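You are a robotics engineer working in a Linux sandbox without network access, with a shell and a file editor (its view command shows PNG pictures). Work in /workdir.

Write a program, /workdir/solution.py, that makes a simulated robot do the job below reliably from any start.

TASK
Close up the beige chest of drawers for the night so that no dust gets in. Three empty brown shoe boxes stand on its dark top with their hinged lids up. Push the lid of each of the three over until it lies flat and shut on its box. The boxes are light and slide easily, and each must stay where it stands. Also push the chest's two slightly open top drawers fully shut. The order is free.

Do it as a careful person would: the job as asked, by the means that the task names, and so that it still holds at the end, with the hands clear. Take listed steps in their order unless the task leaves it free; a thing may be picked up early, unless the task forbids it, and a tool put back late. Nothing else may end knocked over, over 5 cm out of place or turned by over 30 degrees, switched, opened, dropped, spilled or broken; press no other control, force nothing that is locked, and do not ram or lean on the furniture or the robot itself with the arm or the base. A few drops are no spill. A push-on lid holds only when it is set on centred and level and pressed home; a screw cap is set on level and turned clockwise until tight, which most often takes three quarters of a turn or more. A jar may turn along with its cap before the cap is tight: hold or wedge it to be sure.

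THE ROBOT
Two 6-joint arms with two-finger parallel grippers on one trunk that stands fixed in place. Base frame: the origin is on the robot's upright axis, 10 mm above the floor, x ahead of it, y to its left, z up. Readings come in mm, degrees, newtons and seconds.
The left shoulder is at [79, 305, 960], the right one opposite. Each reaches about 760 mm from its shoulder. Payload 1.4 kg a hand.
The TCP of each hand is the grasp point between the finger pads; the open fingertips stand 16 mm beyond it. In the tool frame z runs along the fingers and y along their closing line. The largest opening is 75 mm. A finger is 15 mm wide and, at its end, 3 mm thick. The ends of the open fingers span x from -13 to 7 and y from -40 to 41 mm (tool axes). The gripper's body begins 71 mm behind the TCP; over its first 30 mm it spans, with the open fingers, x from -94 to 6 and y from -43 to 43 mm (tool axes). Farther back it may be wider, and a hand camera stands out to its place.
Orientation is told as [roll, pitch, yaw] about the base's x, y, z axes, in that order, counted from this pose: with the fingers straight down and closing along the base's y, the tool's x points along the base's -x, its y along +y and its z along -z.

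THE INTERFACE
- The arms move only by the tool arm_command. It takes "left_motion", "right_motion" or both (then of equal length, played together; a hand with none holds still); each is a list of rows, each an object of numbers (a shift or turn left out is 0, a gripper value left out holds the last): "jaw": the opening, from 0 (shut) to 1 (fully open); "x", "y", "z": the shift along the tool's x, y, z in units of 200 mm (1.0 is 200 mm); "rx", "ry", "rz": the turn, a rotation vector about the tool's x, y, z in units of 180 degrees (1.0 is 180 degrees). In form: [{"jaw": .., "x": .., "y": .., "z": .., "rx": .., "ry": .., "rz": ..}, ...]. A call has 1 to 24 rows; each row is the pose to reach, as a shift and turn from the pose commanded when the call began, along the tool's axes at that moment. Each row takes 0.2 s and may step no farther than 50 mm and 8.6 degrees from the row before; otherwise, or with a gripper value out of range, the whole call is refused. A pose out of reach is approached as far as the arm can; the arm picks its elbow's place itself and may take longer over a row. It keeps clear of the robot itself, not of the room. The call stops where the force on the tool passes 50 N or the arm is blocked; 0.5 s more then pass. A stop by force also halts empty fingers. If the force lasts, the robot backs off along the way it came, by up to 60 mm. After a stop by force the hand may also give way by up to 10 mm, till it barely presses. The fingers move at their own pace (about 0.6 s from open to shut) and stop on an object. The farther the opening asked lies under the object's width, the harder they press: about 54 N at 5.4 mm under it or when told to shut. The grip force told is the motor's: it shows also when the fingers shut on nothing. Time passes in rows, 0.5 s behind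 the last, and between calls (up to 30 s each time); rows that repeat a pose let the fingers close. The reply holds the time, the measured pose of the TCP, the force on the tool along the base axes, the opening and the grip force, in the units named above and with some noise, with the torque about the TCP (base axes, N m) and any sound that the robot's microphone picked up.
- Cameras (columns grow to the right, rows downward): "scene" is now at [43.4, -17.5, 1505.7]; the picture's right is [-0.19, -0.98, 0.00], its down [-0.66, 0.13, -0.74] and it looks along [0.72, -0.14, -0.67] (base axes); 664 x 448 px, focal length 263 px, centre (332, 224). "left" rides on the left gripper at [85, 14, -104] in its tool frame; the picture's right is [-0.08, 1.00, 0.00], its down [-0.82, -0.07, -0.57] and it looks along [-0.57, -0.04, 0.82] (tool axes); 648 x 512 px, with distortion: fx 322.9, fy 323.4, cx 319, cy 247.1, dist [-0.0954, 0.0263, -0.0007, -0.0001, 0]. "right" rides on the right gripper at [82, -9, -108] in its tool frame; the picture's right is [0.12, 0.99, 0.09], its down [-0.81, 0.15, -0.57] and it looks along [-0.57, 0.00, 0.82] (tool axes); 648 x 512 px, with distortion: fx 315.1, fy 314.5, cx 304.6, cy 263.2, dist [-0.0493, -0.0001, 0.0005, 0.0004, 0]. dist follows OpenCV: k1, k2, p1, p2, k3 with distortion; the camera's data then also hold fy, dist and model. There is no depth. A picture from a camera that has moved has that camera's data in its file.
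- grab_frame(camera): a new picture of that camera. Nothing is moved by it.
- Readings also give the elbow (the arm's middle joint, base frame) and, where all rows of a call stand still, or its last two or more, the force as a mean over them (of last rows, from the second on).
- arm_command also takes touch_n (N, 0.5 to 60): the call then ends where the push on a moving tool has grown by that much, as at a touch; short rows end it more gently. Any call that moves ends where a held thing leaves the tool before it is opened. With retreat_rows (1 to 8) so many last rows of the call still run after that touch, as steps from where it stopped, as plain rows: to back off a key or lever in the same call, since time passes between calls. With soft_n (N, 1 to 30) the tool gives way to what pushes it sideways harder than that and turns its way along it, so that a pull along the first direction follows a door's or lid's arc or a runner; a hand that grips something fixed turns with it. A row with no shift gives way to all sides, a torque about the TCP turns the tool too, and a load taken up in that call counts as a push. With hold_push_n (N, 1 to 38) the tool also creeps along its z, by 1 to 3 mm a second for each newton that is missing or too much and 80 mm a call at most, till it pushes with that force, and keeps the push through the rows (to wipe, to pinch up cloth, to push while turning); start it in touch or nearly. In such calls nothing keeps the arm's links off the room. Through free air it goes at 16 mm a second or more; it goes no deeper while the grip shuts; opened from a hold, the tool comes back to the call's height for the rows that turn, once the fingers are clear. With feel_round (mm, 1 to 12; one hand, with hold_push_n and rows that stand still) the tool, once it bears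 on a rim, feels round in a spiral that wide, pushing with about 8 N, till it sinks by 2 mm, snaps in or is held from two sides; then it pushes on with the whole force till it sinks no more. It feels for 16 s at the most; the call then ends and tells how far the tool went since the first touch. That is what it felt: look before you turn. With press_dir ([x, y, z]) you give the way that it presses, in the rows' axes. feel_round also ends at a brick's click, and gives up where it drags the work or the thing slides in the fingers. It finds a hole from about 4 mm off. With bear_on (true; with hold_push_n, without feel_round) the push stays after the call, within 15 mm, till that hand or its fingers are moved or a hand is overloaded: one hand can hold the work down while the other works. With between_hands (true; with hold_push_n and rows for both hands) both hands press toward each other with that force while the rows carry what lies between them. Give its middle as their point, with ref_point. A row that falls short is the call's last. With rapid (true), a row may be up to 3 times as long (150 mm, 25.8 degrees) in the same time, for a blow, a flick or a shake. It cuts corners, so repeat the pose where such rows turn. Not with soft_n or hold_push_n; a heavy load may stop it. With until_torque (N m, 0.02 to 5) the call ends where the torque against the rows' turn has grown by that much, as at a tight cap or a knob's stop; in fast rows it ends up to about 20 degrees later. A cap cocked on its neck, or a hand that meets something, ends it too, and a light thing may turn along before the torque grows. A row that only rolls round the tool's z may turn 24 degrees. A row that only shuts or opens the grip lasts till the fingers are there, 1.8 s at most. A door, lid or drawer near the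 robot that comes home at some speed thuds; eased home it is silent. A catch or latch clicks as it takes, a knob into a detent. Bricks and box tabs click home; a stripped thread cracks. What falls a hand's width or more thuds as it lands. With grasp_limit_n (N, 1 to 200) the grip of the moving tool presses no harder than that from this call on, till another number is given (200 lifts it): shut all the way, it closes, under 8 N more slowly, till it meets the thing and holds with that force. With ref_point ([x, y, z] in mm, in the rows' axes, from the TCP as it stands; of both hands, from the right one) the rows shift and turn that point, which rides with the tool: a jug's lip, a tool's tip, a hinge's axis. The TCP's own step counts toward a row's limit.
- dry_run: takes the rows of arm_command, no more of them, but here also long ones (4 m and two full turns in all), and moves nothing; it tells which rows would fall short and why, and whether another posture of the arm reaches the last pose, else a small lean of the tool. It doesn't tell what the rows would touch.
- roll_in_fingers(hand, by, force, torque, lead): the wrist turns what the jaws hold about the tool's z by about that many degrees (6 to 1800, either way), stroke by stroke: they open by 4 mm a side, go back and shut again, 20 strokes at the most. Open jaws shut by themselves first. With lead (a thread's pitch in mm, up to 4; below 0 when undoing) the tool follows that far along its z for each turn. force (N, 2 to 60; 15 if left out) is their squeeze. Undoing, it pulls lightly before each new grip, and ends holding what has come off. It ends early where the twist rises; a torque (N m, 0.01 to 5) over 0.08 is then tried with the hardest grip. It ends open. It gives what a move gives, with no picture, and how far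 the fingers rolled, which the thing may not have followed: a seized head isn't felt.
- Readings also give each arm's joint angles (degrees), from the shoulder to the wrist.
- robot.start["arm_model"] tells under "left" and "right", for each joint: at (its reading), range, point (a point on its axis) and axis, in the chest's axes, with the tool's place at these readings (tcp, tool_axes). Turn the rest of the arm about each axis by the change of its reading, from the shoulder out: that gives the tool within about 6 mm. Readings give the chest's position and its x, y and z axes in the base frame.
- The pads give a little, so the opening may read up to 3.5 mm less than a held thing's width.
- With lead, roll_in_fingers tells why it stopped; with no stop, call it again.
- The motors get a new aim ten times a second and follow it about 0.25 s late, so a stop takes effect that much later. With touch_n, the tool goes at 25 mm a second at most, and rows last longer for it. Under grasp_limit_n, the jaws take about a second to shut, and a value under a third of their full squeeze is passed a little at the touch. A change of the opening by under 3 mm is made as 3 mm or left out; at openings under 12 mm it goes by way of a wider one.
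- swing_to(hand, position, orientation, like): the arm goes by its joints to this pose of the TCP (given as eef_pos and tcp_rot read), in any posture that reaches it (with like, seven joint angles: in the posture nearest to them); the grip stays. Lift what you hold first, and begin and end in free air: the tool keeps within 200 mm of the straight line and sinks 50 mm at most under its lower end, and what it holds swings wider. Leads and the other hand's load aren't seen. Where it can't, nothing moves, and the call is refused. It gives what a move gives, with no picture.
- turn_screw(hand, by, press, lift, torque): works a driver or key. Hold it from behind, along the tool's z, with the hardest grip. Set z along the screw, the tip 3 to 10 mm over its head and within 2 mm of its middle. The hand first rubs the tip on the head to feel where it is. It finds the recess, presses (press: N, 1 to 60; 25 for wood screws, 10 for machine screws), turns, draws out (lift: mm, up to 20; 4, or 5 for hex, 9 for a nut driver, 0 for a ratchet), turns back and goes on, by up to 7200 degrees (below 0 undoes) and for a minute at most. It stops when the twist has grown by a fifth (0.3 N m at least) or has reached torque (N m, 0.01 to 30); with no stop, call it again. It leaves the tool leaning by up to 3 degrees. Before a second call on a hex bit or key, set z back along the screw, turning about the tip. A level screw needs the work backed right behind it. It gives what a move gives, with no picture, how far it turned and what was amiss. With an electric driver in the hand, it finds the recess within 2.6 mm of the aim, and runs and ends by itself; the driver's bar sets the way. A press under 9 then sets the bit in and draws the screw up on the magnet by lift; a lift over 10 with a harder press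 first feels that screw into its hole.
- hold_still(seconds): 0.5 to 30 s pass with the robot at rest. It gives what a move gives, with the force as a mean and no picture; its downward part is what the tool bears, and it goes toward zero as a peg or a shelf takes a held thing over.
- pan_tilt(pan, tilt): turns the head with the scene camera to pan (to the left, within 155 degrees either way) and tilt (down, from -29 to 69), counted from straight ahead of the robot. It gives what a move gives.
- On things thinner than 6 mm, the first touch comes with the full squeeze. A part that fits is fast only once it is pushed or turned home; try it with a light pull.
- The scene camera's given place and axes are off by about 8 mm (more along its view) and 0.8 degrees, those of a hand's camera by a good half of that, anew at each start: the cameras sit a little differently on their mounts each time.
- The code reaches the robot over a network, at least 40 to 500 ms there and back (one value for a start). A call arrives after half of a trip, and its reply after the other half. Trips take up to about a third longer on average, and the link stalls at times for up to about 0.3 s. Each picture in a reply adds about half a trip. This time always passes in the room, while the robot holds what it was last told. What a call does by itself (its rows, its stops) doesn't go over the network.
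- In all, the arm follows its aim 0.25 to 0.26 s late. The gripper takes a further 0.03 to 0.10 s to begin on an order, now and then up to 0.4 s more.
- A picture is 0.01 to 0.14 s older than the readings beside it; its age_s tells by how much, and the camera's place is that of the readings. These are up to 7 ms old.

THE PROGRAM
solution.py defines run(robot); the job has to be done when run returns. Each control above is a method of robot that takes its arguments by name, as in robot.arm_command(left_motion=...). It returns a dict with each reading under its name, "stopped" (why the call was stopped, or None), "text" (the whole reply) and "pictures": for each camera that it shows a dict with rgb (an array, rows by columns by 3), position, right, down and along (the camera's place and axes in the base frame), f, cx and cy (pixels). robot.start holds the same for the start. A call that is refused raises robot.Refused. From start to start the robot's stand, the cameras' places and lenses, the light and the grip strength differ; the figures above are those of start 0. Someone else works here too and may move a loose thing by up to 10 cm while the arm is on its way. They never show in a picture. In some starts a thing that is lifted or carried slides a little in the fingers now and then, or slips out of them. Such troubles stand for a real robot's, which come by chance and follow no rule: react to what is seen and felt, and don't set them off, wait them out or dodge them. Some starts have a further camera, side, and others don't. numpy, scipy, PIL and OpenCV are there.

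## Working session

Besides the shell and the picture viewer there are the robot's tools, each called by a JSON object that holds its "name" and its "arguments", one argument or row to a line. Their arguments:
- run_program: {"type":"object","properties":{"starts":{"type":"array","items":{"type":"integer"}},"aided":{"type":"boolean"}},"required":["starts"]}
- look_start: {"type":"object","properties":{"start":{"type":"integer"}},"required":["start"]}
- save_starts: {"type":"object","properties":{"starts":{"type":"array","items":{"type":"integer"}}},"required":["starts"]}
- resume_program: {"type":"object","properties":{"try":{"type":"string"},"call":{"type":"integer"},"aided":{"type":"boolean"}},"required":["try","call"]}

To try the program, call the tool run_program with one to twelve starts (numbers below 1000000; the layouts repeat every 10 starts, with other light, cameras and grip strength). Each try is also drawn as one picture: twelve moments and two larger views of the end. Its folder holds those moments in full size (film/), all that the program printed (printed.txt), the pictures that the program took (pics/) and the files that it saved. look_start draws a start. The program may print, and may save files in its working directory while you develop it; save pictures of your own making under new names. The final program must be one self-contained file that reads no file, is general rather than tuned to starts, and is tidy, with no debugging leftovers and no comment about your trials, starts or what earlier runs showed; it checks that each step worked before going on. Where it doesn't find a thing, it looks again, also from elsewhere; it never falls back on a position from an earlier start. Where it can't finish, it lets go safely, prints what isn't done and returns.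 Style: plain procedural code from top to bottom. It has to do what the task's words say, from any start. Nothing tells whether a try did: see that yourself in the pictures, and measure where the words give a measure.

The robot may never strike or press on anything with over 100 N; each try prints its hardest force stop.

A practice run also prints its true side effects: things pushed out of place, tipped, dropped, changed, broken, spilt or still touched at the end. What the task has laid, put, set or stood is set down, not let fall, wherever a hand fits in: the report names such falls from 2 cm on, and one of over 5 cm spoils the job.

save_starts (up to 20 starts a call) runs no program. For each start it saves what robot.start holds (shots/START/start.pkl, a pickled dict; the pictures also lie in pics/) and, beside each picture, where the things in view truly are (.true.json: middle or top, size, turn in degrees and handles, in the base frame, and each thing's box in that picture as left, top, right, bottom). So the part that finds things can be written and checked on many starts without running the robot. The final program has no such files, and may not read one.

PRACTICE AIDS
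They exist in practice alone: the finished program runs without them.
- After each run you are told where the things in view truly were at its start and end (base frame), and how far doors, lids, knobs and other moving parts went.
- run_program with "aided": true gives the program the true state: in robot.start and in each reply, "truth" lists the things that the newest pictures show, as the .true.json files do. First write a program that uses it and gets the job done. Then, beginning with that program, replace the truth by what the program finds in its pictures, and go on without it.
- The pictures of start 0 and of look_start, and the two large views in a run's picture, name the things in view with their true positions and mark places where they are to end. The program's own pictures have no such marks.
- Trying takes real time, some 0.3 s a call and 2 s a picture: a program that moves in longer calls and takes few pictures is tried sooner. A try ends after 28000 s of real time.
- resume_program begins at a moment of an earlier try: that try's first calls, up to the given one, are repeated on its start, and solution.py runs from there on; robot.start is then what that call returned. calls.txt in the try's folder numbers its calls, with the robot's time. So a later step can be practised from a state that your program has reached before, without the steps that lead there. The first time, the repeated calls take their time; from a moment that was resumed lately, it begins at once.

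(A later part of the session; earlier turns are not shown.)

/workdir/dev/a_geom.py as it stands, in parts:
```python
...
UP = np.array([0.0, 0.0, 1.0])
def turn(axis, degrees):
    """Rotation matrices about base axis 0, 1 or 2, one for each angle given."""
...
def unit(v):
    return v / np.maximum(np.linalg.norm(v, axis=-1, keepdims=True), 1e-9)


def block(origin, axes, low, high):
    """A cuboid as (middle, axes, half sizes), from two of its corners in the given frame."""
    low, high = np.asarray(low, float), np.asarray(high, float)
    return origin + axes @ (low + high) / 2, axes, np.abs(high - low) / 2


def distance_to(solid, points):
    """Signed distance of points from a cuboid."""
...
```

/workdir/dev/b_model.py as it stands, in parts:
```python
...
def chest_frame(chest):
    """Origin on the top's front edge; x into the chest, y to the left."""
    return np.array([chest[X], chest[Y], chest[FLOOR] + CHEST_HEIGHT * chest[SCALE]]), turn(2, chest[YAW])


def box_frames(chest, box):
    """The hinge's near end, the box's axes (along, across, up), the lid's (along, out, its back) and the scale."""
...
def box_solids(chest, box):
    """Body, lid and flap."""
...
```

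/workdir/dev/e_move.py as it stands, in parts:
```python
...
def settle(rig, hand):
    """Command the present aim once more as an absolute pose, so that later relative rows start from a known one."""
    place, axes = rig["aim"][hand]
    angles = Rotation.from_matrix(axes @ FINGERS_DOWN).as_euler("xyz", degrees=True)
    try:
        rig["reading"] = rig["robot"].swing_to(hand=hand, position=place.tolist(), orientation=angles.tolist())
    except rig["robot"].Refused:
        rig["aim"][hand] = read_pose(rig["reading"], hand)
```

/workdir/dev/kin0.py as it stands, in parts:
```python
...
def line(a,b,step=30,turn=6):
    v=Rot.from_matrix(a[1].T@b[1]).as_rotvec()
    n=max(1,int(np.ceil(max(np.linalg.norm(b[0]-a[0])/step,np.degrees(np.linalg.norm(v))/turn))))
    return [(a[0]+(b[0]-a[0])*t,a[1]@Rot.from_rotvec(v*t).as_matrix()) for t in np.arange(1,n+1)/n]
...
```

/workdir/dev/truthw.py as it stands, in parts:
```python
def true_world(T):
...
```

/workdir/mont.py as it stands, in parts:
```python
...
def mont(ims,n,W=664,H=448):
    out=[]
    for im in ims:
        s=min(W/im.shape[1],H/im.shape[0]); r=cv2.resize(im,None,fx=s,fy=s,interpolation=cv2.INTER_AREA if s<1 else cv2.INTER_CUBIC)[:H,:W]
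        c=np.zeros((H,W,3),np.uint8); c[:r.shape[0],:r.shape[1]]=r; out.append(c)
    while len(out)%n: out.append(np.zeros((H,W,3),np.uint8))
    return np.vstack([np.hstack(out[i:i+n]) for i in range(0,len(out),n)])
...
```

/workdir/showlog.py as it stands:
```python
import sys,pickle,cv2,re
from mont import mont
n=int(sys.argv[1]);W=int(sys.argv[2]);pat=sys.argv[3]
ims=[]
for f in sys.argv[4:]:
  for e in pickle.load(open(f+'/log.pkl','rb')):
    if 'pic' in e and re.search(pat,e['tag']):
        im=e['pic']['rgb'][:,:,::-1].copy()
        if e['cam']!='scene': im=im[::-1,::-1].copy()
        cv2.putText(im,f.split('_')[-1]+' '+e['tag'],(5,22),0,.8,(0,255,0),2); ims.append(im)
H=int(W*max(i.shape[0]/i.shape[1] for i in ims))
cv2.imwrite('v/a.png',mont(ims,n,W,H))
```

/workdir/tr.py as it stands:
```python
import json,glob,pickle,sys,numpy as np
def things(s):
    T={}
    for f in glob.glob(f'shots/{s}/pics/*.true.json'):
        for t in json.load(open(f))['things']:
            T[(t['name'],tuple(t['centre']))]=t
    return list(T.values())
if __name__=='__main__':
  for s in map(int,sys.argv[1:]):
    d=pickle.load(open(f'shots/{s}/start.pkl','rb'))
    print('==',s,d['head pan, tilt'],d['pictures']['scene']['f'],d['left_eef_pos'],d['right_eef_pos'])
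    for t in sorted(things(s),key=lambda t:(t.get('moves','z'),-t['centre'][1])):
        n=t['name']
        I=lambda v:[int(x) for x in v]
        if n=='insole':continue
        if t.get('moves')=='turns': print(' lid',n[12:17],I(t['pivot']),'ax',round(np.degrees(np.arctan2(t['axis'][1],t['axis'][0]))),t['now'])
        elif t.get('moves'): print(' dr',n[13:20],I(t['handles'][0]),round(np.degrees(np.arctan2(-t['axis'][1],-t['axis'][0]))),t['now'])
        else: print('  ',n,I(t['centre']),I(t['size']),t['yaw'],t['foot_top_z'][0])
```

View /workdir/v/a.png

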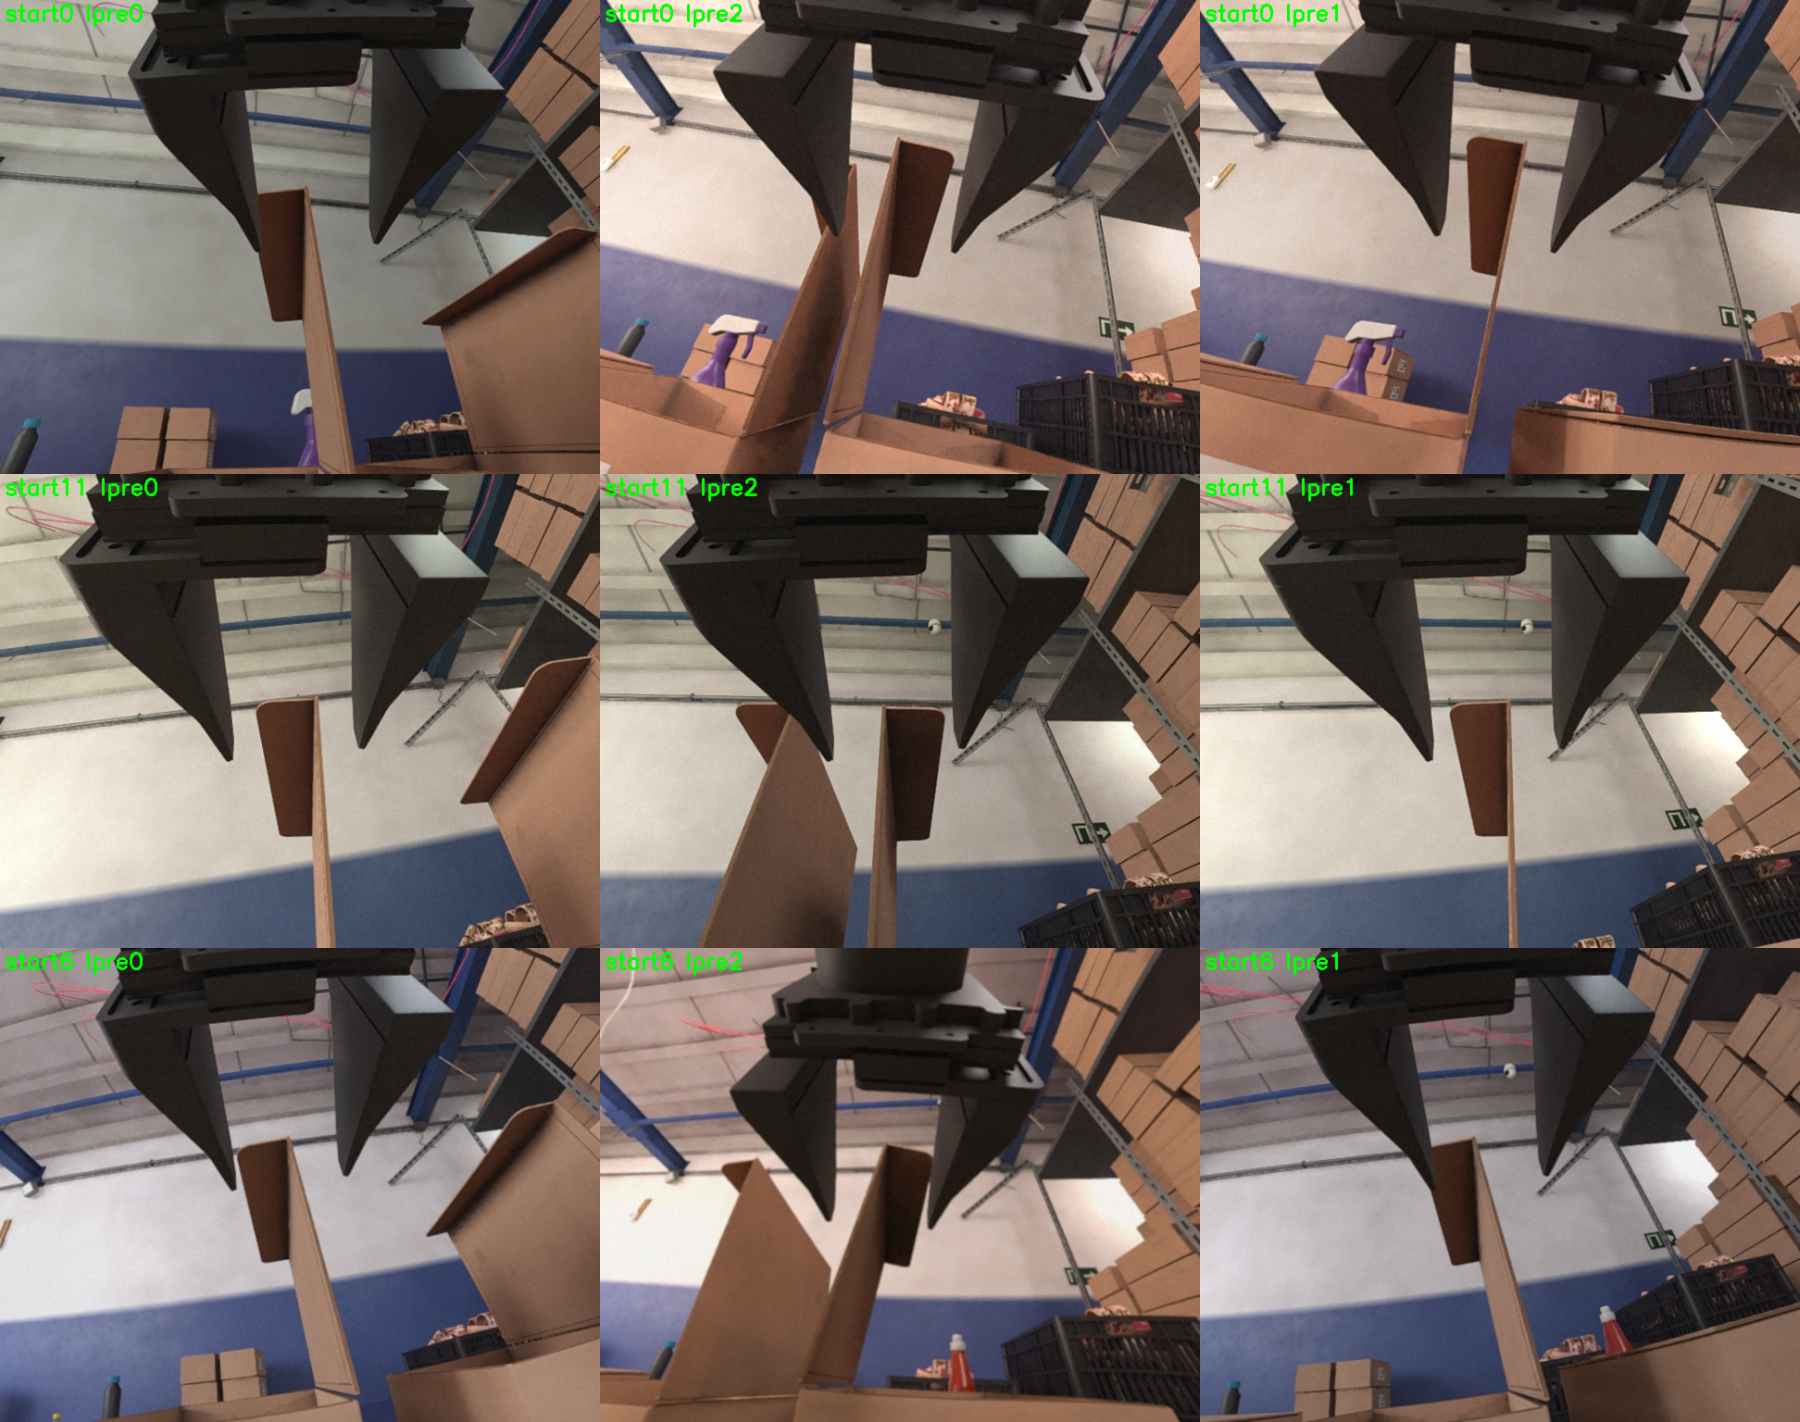

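```bash
cd /workdir; cat > dev/lib.py <<'E'
import pickle,glob,sys,os,time
D=os.path.dirname(os.path.abspath(__file__))
def load(*names):
    g=sys._getframe(1).f_globals
    for n in names: exec(compile(open(f'{D}/{n}.py').read(),f'{D}/{n}.py','exec'),g)
def logs(pat,tag):
    import re
    for f in sorted(glob.glob(f'{D}/../runs/{pat}/log.pkl')):
        for e in pickle.load(open(f,'rb')):
            if 'pic' in e and re.search(tag,e['tag']):
                e['name']=f.split('/')[-2]+' '+e['tag']; yield e
sys.path.insert(0,D+'/..')
from mont import mont
E
cat mont.py
cat > dev/v0.py <<'E'
from lib import *
load('a_geom','b_model','truthw')
def project(p,P):
    d=(P-p['position'])@np.array([p['right'],p['down'],p['along']]).T
    return d[...,:2]/d[...,2:]*p['f']+[p['cx'],p['cy']]
ims=[]
for e in list(logs('010_start[07]','^d1$'))+list(logs('010_start6','^d1$')):
    w=true_world(e['truth']);o,A=chest_frame(w['chest']);s=w['chest'][3]
    y,z=np.meshgrid(np.arange(600,-1200,-1.),np.arange(40,-560,-1.))
    P=o+s*np.stack([0*y,y,z],-1)@A.T
    uv=project(e['pic'],P).astype(np.float32)
    im=cv2.remap(e['pic']['rgb'][:,:,::-1],uv[...,0],uv[...,1],cv2.INTER_CUBIC)
    for k in range(0,1800,100): cv2.line(im,(k,0),(k,12),(0,255,0)); cv2.putText(im,str(600-k),(k,24),0,.4,(0,255,0))
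    for k in range(40,600,50): cv2.line(im,(0,k),(12,k),(0,255,0)); cv2.putText(im,str(40-k),(14,k),0,.4,(0,255,0))
    ims.append(im);print(w['chest'],w['drawers'])
cv2.imwrite('../v/a.png',np.vstack(ims))
E
cd dev; python v0.py; cd ..; cp v/a.png v/b.png;  python showlog.py 2 800 '^dp(re|ost)' runs/007_start8
```

```text
import pickle,sys,numpy as np,cv2
def mont(ims,n,W=664,H=448):
    out=[]
    for im in ims:
        s=min(W/im.shape[1],H/im.shape[0]); r=cv2.resize(im,None,fx=s,fy=s,interpolation=cv2.INTER_AREA if s<1 else cv2.INTER_CUBIC)[:H,:W]
        c=np.zeros((H,W,3),np.uint8); c[:r.shape[0],:r.shape[1]]=r; out.append(c)
    while len(out)%n: out.append(np.zeros((H,W,3),np.uint8))
    return np.vstack([np.hstack(out[i:i+n]) for i in range(0,len(out),n)])
if __name__=='__main__':
    for g,rng in enumerate([range(0,4),range(4,8),range(8,12)]):
        ims=[]
        for s in rng:
            d=pickle.load(open(f'shots/{s}/start.pkl','rb'))
            im=d['pictures']['scene']['rgb'][:,:,::-1].copy(); cv2.putText(im,str(s),(5,25),0,1,(0,255,0),2); ims.append(im)
        cv2.imwrite(f'v/m{g}.png',mont(ims,2,900,608))
[407.60306735 -97.17099061  -6.77618592   1.         -10.        ] [ 6.7 -0. ]
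[ 411.82615617 -313.3854208    -1.54506598    1.02619048    1.71904762] [ 0. -0.]
[395.04553153 275.48375799   1.90703507   0.92380952   7.68095238] [-0. -0.]
```

View /workdir/v/b.png

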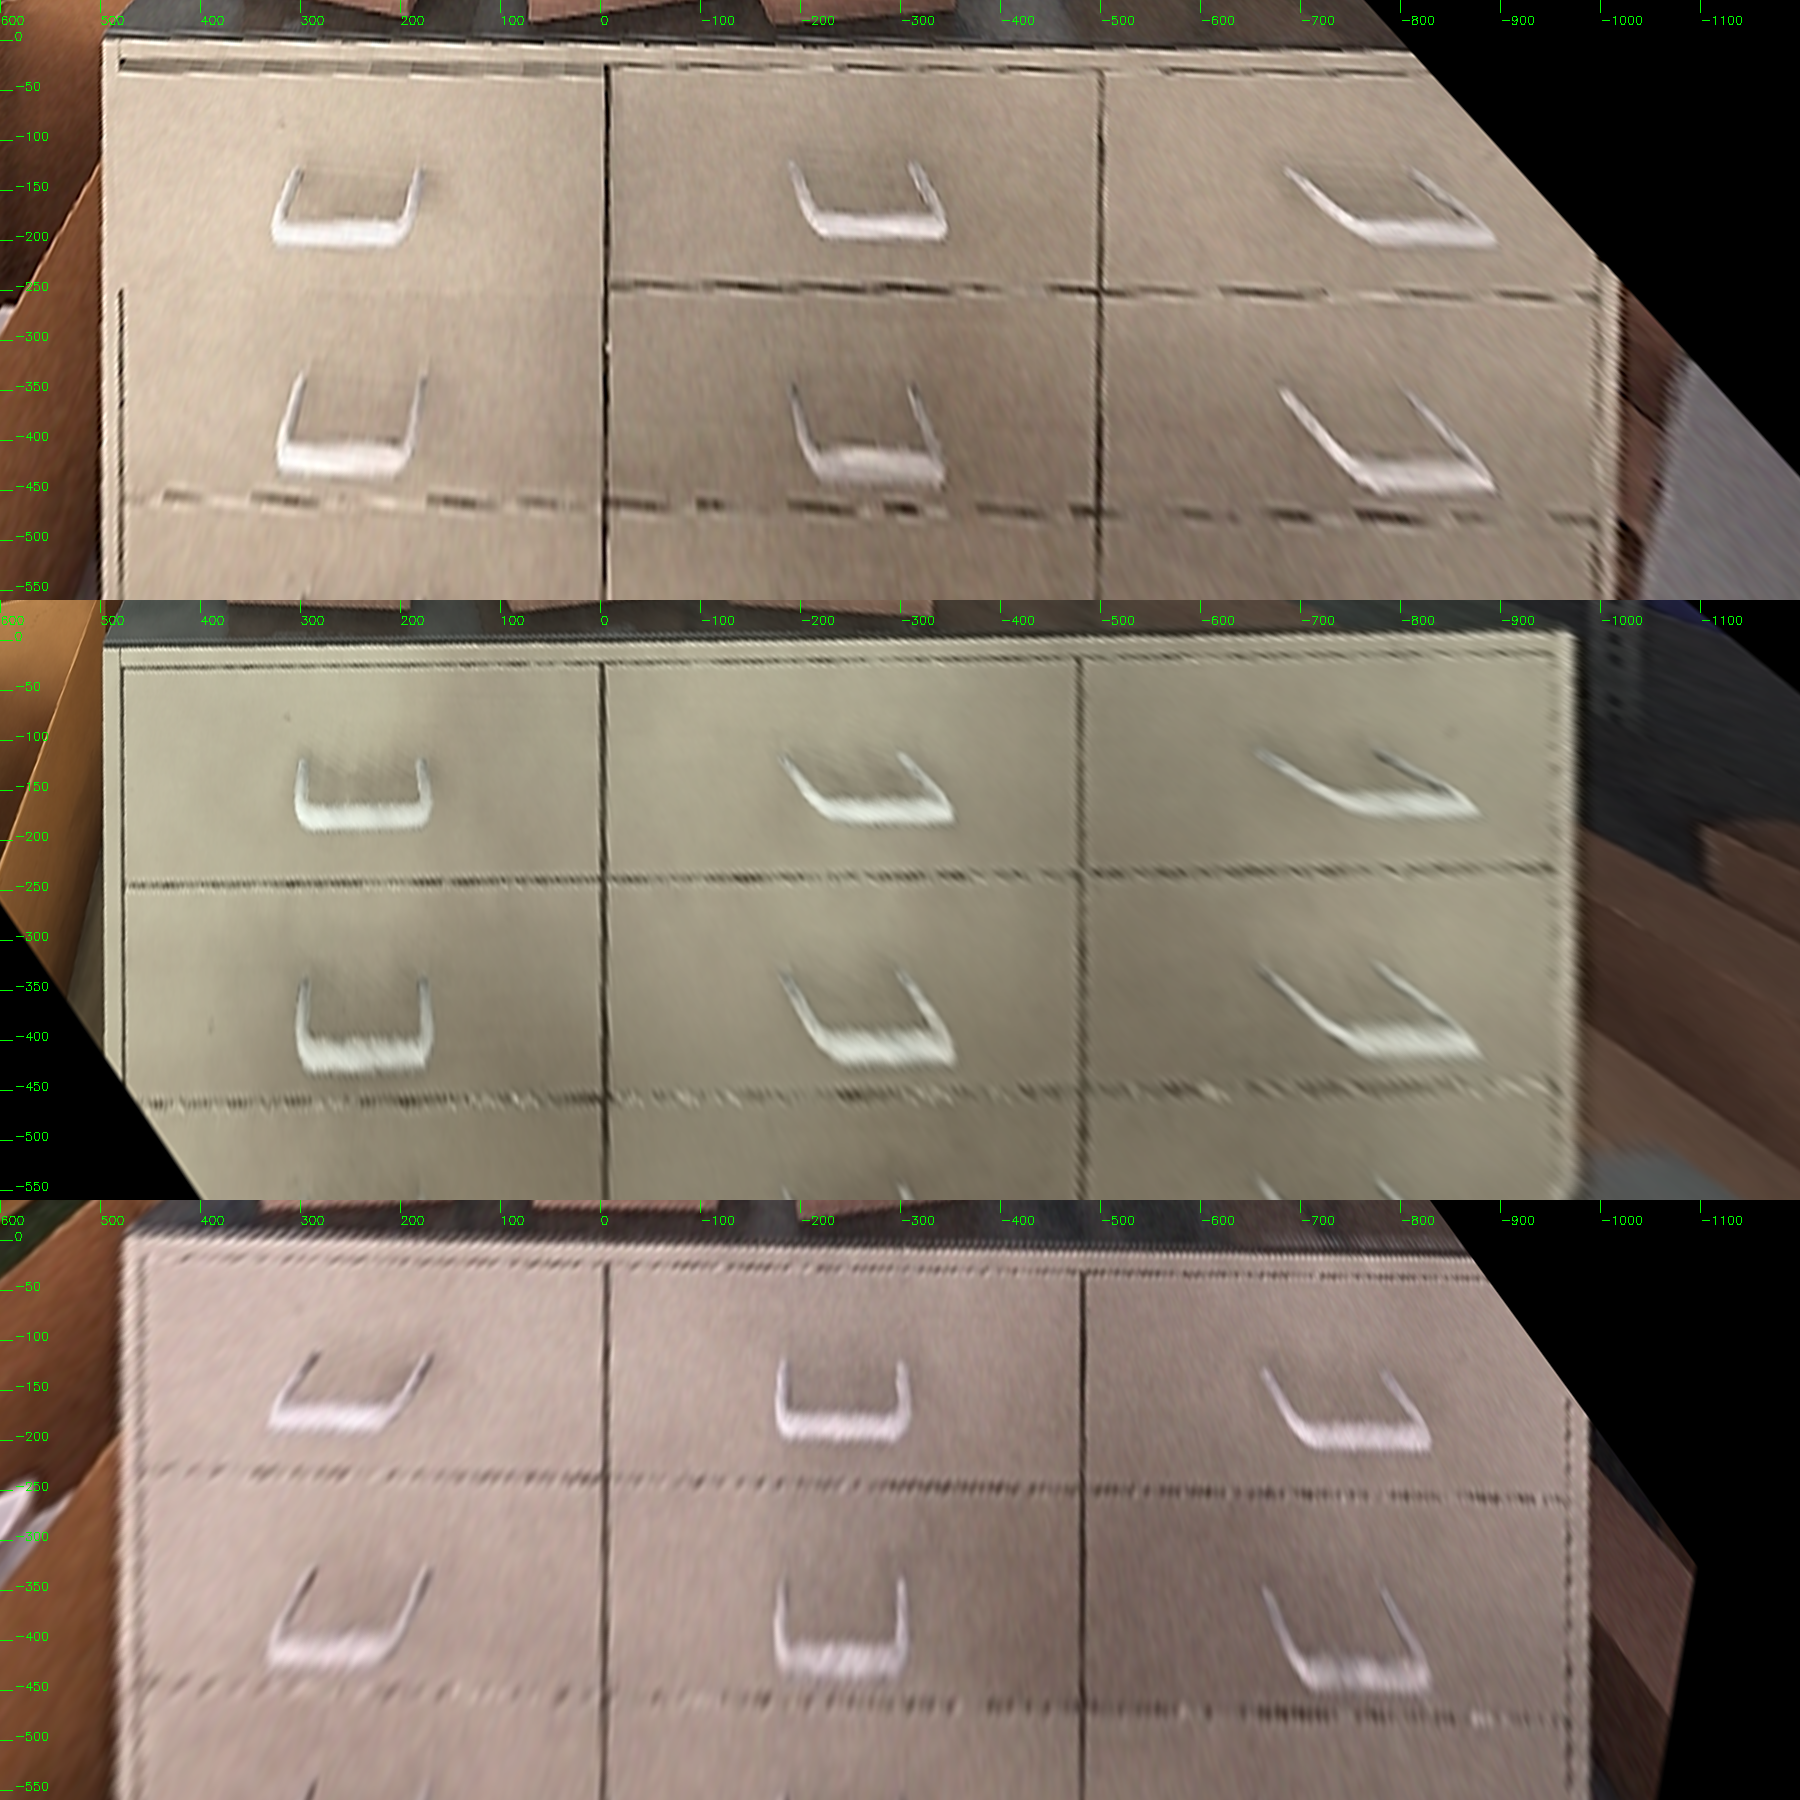

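View /workdir/v/a.png

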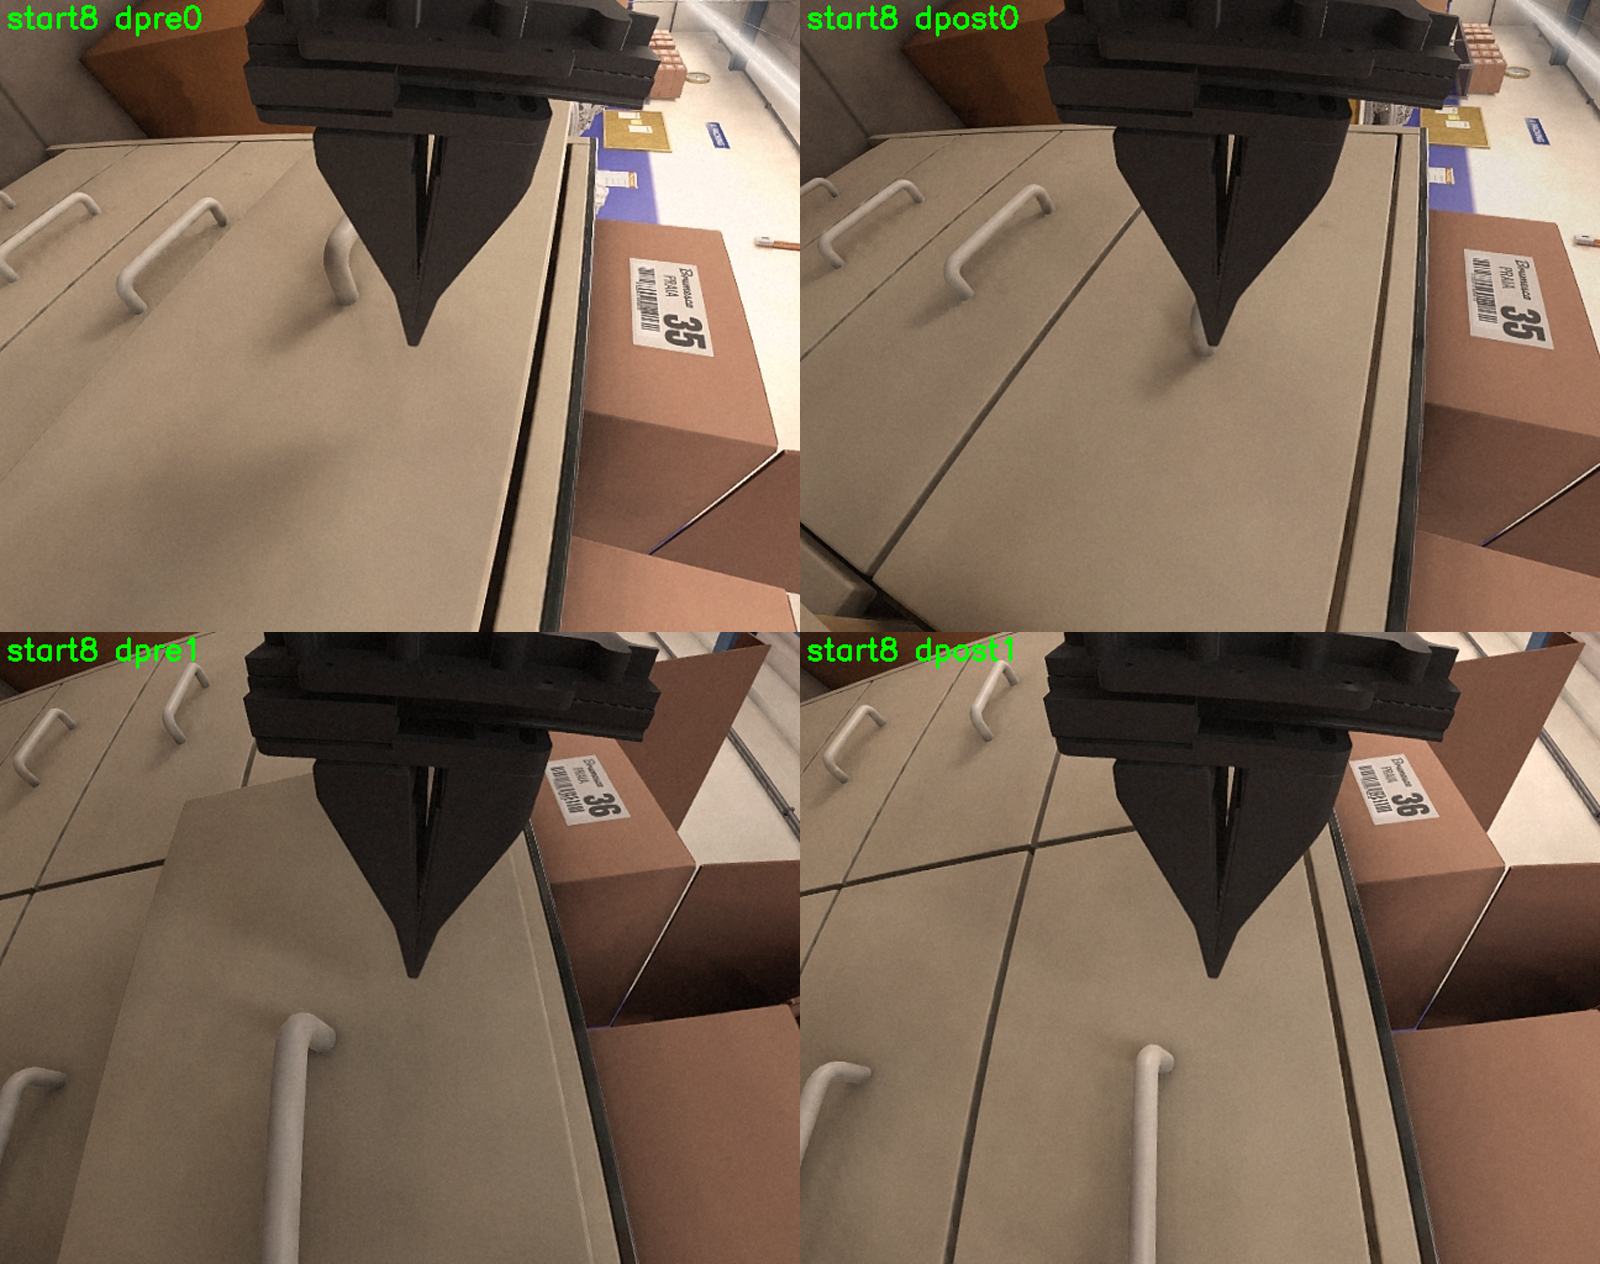

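```bash
cd /workdir; cat > dev/s0.py <<'E'
from lib import *
os.chdir(D+'/..')
from tr import things
load('a_geom','b_model','truthw')
np.set_printoptions(precision=2,suppress=True,linewidth=170)
R=[];G=[]
for n in range(60):
    T=things(n)
    try: w=true_world(T)
    except Exception as e: print(n,'miss');continue
    s=w['chest'][3];o,A=chest_frame(w['chest'])
    d=[[t for t in T if k+' column first' in t['name']][0] for k in ('first','second')]
    B=[t for t in T if t['name']=='shoe box']
    L=[[t for t in T if k in t['name']][0] for k in ('five','six','seven')]
    hinge,axes,lid,size=box_frames(w['chest'],w['boxes'][0])
    h2,_,lid2,_=box_frames(w['chest'],w['boxes'][2])
    R.append([s,w['chest'][4],np.linalg.norm(np.array(d[0]['handles'][0])-d[1]['handles'][0])/s,(d[0]['handles'][0][2]-o[2])/s,min(b['size'][0] for b in B)/s,max(b['size'][0] for b in B)/s,*((L[0]['centre']-hinge)@lid/s),*((L[0]['handles'][0]-hinge)@lid/s),*((L[2]['centre']-h2)@lid2/s),*((L[2]['handles'][0]-h2)@lid2/s)])
    g=[]
    for i,j in ((1,2),(2,1),(0,1)):
        hinge,axes,lid,size=box_frames(w['chest'],w['boxes'][i])
        g+=[min(distance_to(x,hinge+lid@[10,r,0]) for x in box_solids(w['chest'],w['boxes'][j])) for r in (90,130)]
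    G.append(g+[b[3] for b in w['boxes']]+[x for b in w['boxes'] for x in (*((np.r_[b[:2],o[2]]-o)@A/s)[:2],b[2]-w['chest'][2])])
R=np.array(R);print(R.mean(0));print(R.std(0));print(R.min(0));print(R.max(0))
G=np.array(G);print(np.percentile(G,[0,10,50,90,100],axis=0).round())
E
python dev/s0.py
```

```text
[   0.96    1.38  488.   -126.42  299.91  299.91  150.07  119.13   -3.48  149.88  205.02  -27.75  150.16  119.2    -3.54  150.03  204.82  -27.87]
[0.03 5.6  0.73 0.39 0.21 0.21 0.45 0.21 0.45 0.46 0.3  0.38 0.47 0.3  0.45 0.31 0.37 0.44]
[   0.92  -10.66  486.88 -127.    299.53  299.53  149.27  118.86   -4.29  149.15  204.59  -28.54  149.27  118.68   -4.14  149.58  204.44  -28.75]
[   1.03    7.68  489.31 -125.77  300.15  300.15  150.71  119.78   -2.76  150.84  205.73  -27.26  150.73  119.62   -2.96  150.48  205.44  -27.2 ]
[[  43.   41.   40.   39.  101.  132.   85.   85.   80.  163.  277.   -8.  168.   -7.   -7.  166. -280.   -6.]
 [  43.   41.   42.   42.  102.  136.   86.   85.   80.  167.  280.   -3.  168.   -5.   -5.  167. -279.   -6.]
 [  58.   58.   54.   56.  123.  155.   91.   90.   93.  169.  284.    0.  174.    4.    1.  171. -273.   -2.]
 [  79.   77.   81.   78.  140.  168.   98.   97.  100.  175.  290.    2.  177.   11.    8.  177. -266.    6.]
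 [  97.  107.  103.  113.  157.  185.  108.  102.  100.  176.  290.    3.  177.   12.   10.  179. -259.    6.]]
```

```bash
cd /workdir/dev; cp b_model.py b_model_old.py; cat > b_model.py <<'E'
# ---------------------------------------------------------------- the chest and the boxes
#
# The scene is a dict. "chest" holds x, y (on its front, between the first two columns), yaw and the
# workplace's scale. "drawers" holds how far each top drawer stands out, from the left. Each of "boxes"
# holds x, y, yaw, lid angle, height, size factor and the side that its lid falls to (1 left, -1 right).
# The measures below are proportions: all are multiplied by the scale that the camera finds.

X, Y, YAW = 0, 1, 2
SCALE = 3
ANGLE, HEIGHT, SIZE, FALLS = 3, 4, 5, 6

FLOOR = -10.0
CHEST_HEIGHT, CHEST_DEPTH, CHEST_LEFT, CHEST_RIGHT, TOP_SHEET = 1000.0, 950.0, 506.0, -994.0, 5.0
DRAWER_WIDTH, DRAWER_HEIGHT, DRAWER_TOP, DRAWER_BOARD = 488.0, 219.0, -27.0, 18.0
HANDLE_LEVEL, HANDLE_OUT, HANDLE_HALF = -126.0, 32.0, 64.0
BOX_LENGTH, BOX_WIDTH, LID_WIDTH, FLAP, HINGE_RISE = 300.0, 201.0, 205.0, 46.0, 2.0


def chest_frame(chest):
    """Origin on the top's front edge; x into the chest, y to the left."""
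    top = FLOOR + CHEST_HEIGHT * chest[..., SCALE]
    return np.stack([chest[..., X], chest[..., Y], top], -1), turn(2, chest[..., YAW])


def box_frames(chest, box):
    """The hinge's near end, the box's axes (along, across, up), the lid's (along, out, its back) and the scale."""
    size = chest[SCALE] * box[..., SIZE]
    axes = turn(2, box[..., YAW])
    axes[..., 1] *= box[..., FALLS, None]
    level = chest_frame(chest)[0][2] + (box[..., HEIGHT] + HINGE_RISE) * size
    middle = np.stack([box[..., X], box[..., Y], level], -1)
    hinge = middle - axes @ [BOX_LENGTH / 2, BOX_WIDTH / 2, 0] * size[..., None]
    return hinge, axes, axes @ turn(0, box[..., ANGLE]), size


def with_angle(box, angle):
    box = box.copy()
    box[ANGLE] = angle
    return box


def box_solids(chest, box):
    """Body, lid and flap."""
    hinge, axes, lid, size = box_frames(chest, box)
    length, reach = BOX_LENGTH * size, LID_WIDTH * size
    return [block(hinge, axes, [0, 0, -(box[HEIGHT] + HINGE_RISE) * size], [length, BOX_WIDTH * size, -HINGE_RISE]),
            block(hinge, lid, [0, 0, -1], [length, reach, 1]),
            block(hinge, lid, [0, reach - 2, -FLAP * size], [length, reach, 0])]


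def drawer_middle(index):
    return DRAWER_WIDTH * (0.5 - index)


def drawer_solids(chest, index, out):
    """A top drawer that stands out so far, and its handle."""
    origin, axes = chest_frame(chest)
    s = chest[SCALE]
    front = origin + axes @ [-out, drawer_middle(index) * s, 0]
    return [block(front, axes, np.array([0, -DRAWER_WIDTH / 2, DRAWER_TOP - DRAWER_HEIGHT]) * s,
                  np.array([400, DRAWER_WIDTH / 2, DRAWER_TOP]) * s),
            block(front, axes, np.array([-HANDLE_OUT - 6, -HANDLE_HALF - 6, HANDLE_LEVEL - 6]) * s,
                  np.array([0, HANDLE_HALF + 6, HANDLE_LEVEL + 6]) * s)]


def chest_solid(chest):
    return block(*chest_frame(chest), np.array([0, CHEST_RIGHT, -CHEST_HEIGHT]) * chest[SCALE],
                 np.array([CHEST_DEPTH, CHEST_LEFT, 0]) * chest[SCALE])


def clutter_solids(scene):
    """The room over the top beside and behind the boxes, where other things may stand."""
    origin, axes = chest_frame(scene["chest"])
    s = scene["chest"][SCALE]
    across = [(np.r_[box[:2], 0] - origin) @ axes[:, 1] for box in scene["boxes"]]
    beside = min(across, default=CHEST_LEFT + 200) - BOX_WIDTH / 2 * s - 45
    return [block(origin, axes, [20, CHEST_RIGHT * s, 0], [CHEST_DEPTH * s, beside, 290 * s]),
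            block(origin, axes, [390 * s, CHEST_RIGHT * s, 0], [CHEST_DEPTH * s, CHEST_LEFT * s, 290 * s])]


def scene_solids(scene, boxes=True, without_drawer=None):
    chest = scene["chest"]
    solids = [chest_solid(chest)] + clutter_solids(scene)
    for index, out in enumerate(scene["drawers"]):
        if index != without_drawer:
            solids += drawer_solids(chest, index, out)
    if boxes:
        solids += [solid for box in scene["boxes"] for solid in box_solids(chest, box)]
    return solids


E
cat > truthw.py <<'E'
def true_world(T):
    """world; w['floor'] must be put in FLOOR for exact heights"""
    d=[[t for t in T if n+' column first' in t['name']][0] for n in ('first','second')]
    h1,h2=[np.array(x['handles'][0]) for x in d]
    u=-unit(np.array(d[0]['axis']))
    for _ in range(2):
        v=unit(h1-h2+np.array(d[0]['centre'])-d[1]['centre']+2*u*(d[0]['now']-d[1]['now']));u=np.array([v[1],-v[0],0])
    s=d[0]['shut_open'][1]/420
    o=(h1+h2)/2+u*((d[0]['now']+d[1]['now'])/2+HANDLE_OUT*s)
    L=[[t for t in T if n in t['name']][0] for n in ('five','six','seven')]
    top=np.mean([L[0]['pivot'][2]-110*s,L[2]['pivot'][2]-126*s])
    w={'chest':np.array([o[0],o[1],np.degrees(np.arctan2(u[1],u[0])),s]),'floor':top-1000*s,'drawers':np.array([x['now'] for x in d]+[0.]),'boxes':[]}
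    for l,sg,H in zip(L,(1,1,-1),(110-HINGE_RISE,110-HINGE_RISE,126-HINGE_RISE)):
        a=unit(np.array(l['axis']))*sg
        c=np.array(l['pivot'])+np.cross(UP,a)*sg*BOX_WIDTH/2*s
        w['boxes'].append(np.array([c[0],c[1],np.degrees(np.arctan2(a[1],a[0])),l['now'],H,1.0,sg]))
    return w
E
cat > v1.py <<'E'
from lib import *
load('a_geom','b_model','truthw')
ims=[]
E=list(logs('010_start[067]','^(aimed|l1)$'))
for e in E:
    im=e['pic']['rgb'][:,:,::-1]
    w=true_world(e['truth']);FLOOR=w['floor'];o,A=chest_frame(w['chest']);p=e['pic']
    d=(o+A@[150,0,130]-p['position'])@np.array([p['right'],p['down'],p['along']]).T
    u,v=(d[:2]/d[2]*p['f']+[p['cx'],p['cy']]).astype(int)
    c=cv2.getRectSubPix(np.ascontiguousarray(im),(400,250),(float(u),float(v)))
    ims.append(c)
cv2.imwrite('../v/a.png',mont(ims,2,960,600))
E
python v1.py
```

```text
(no output)
```

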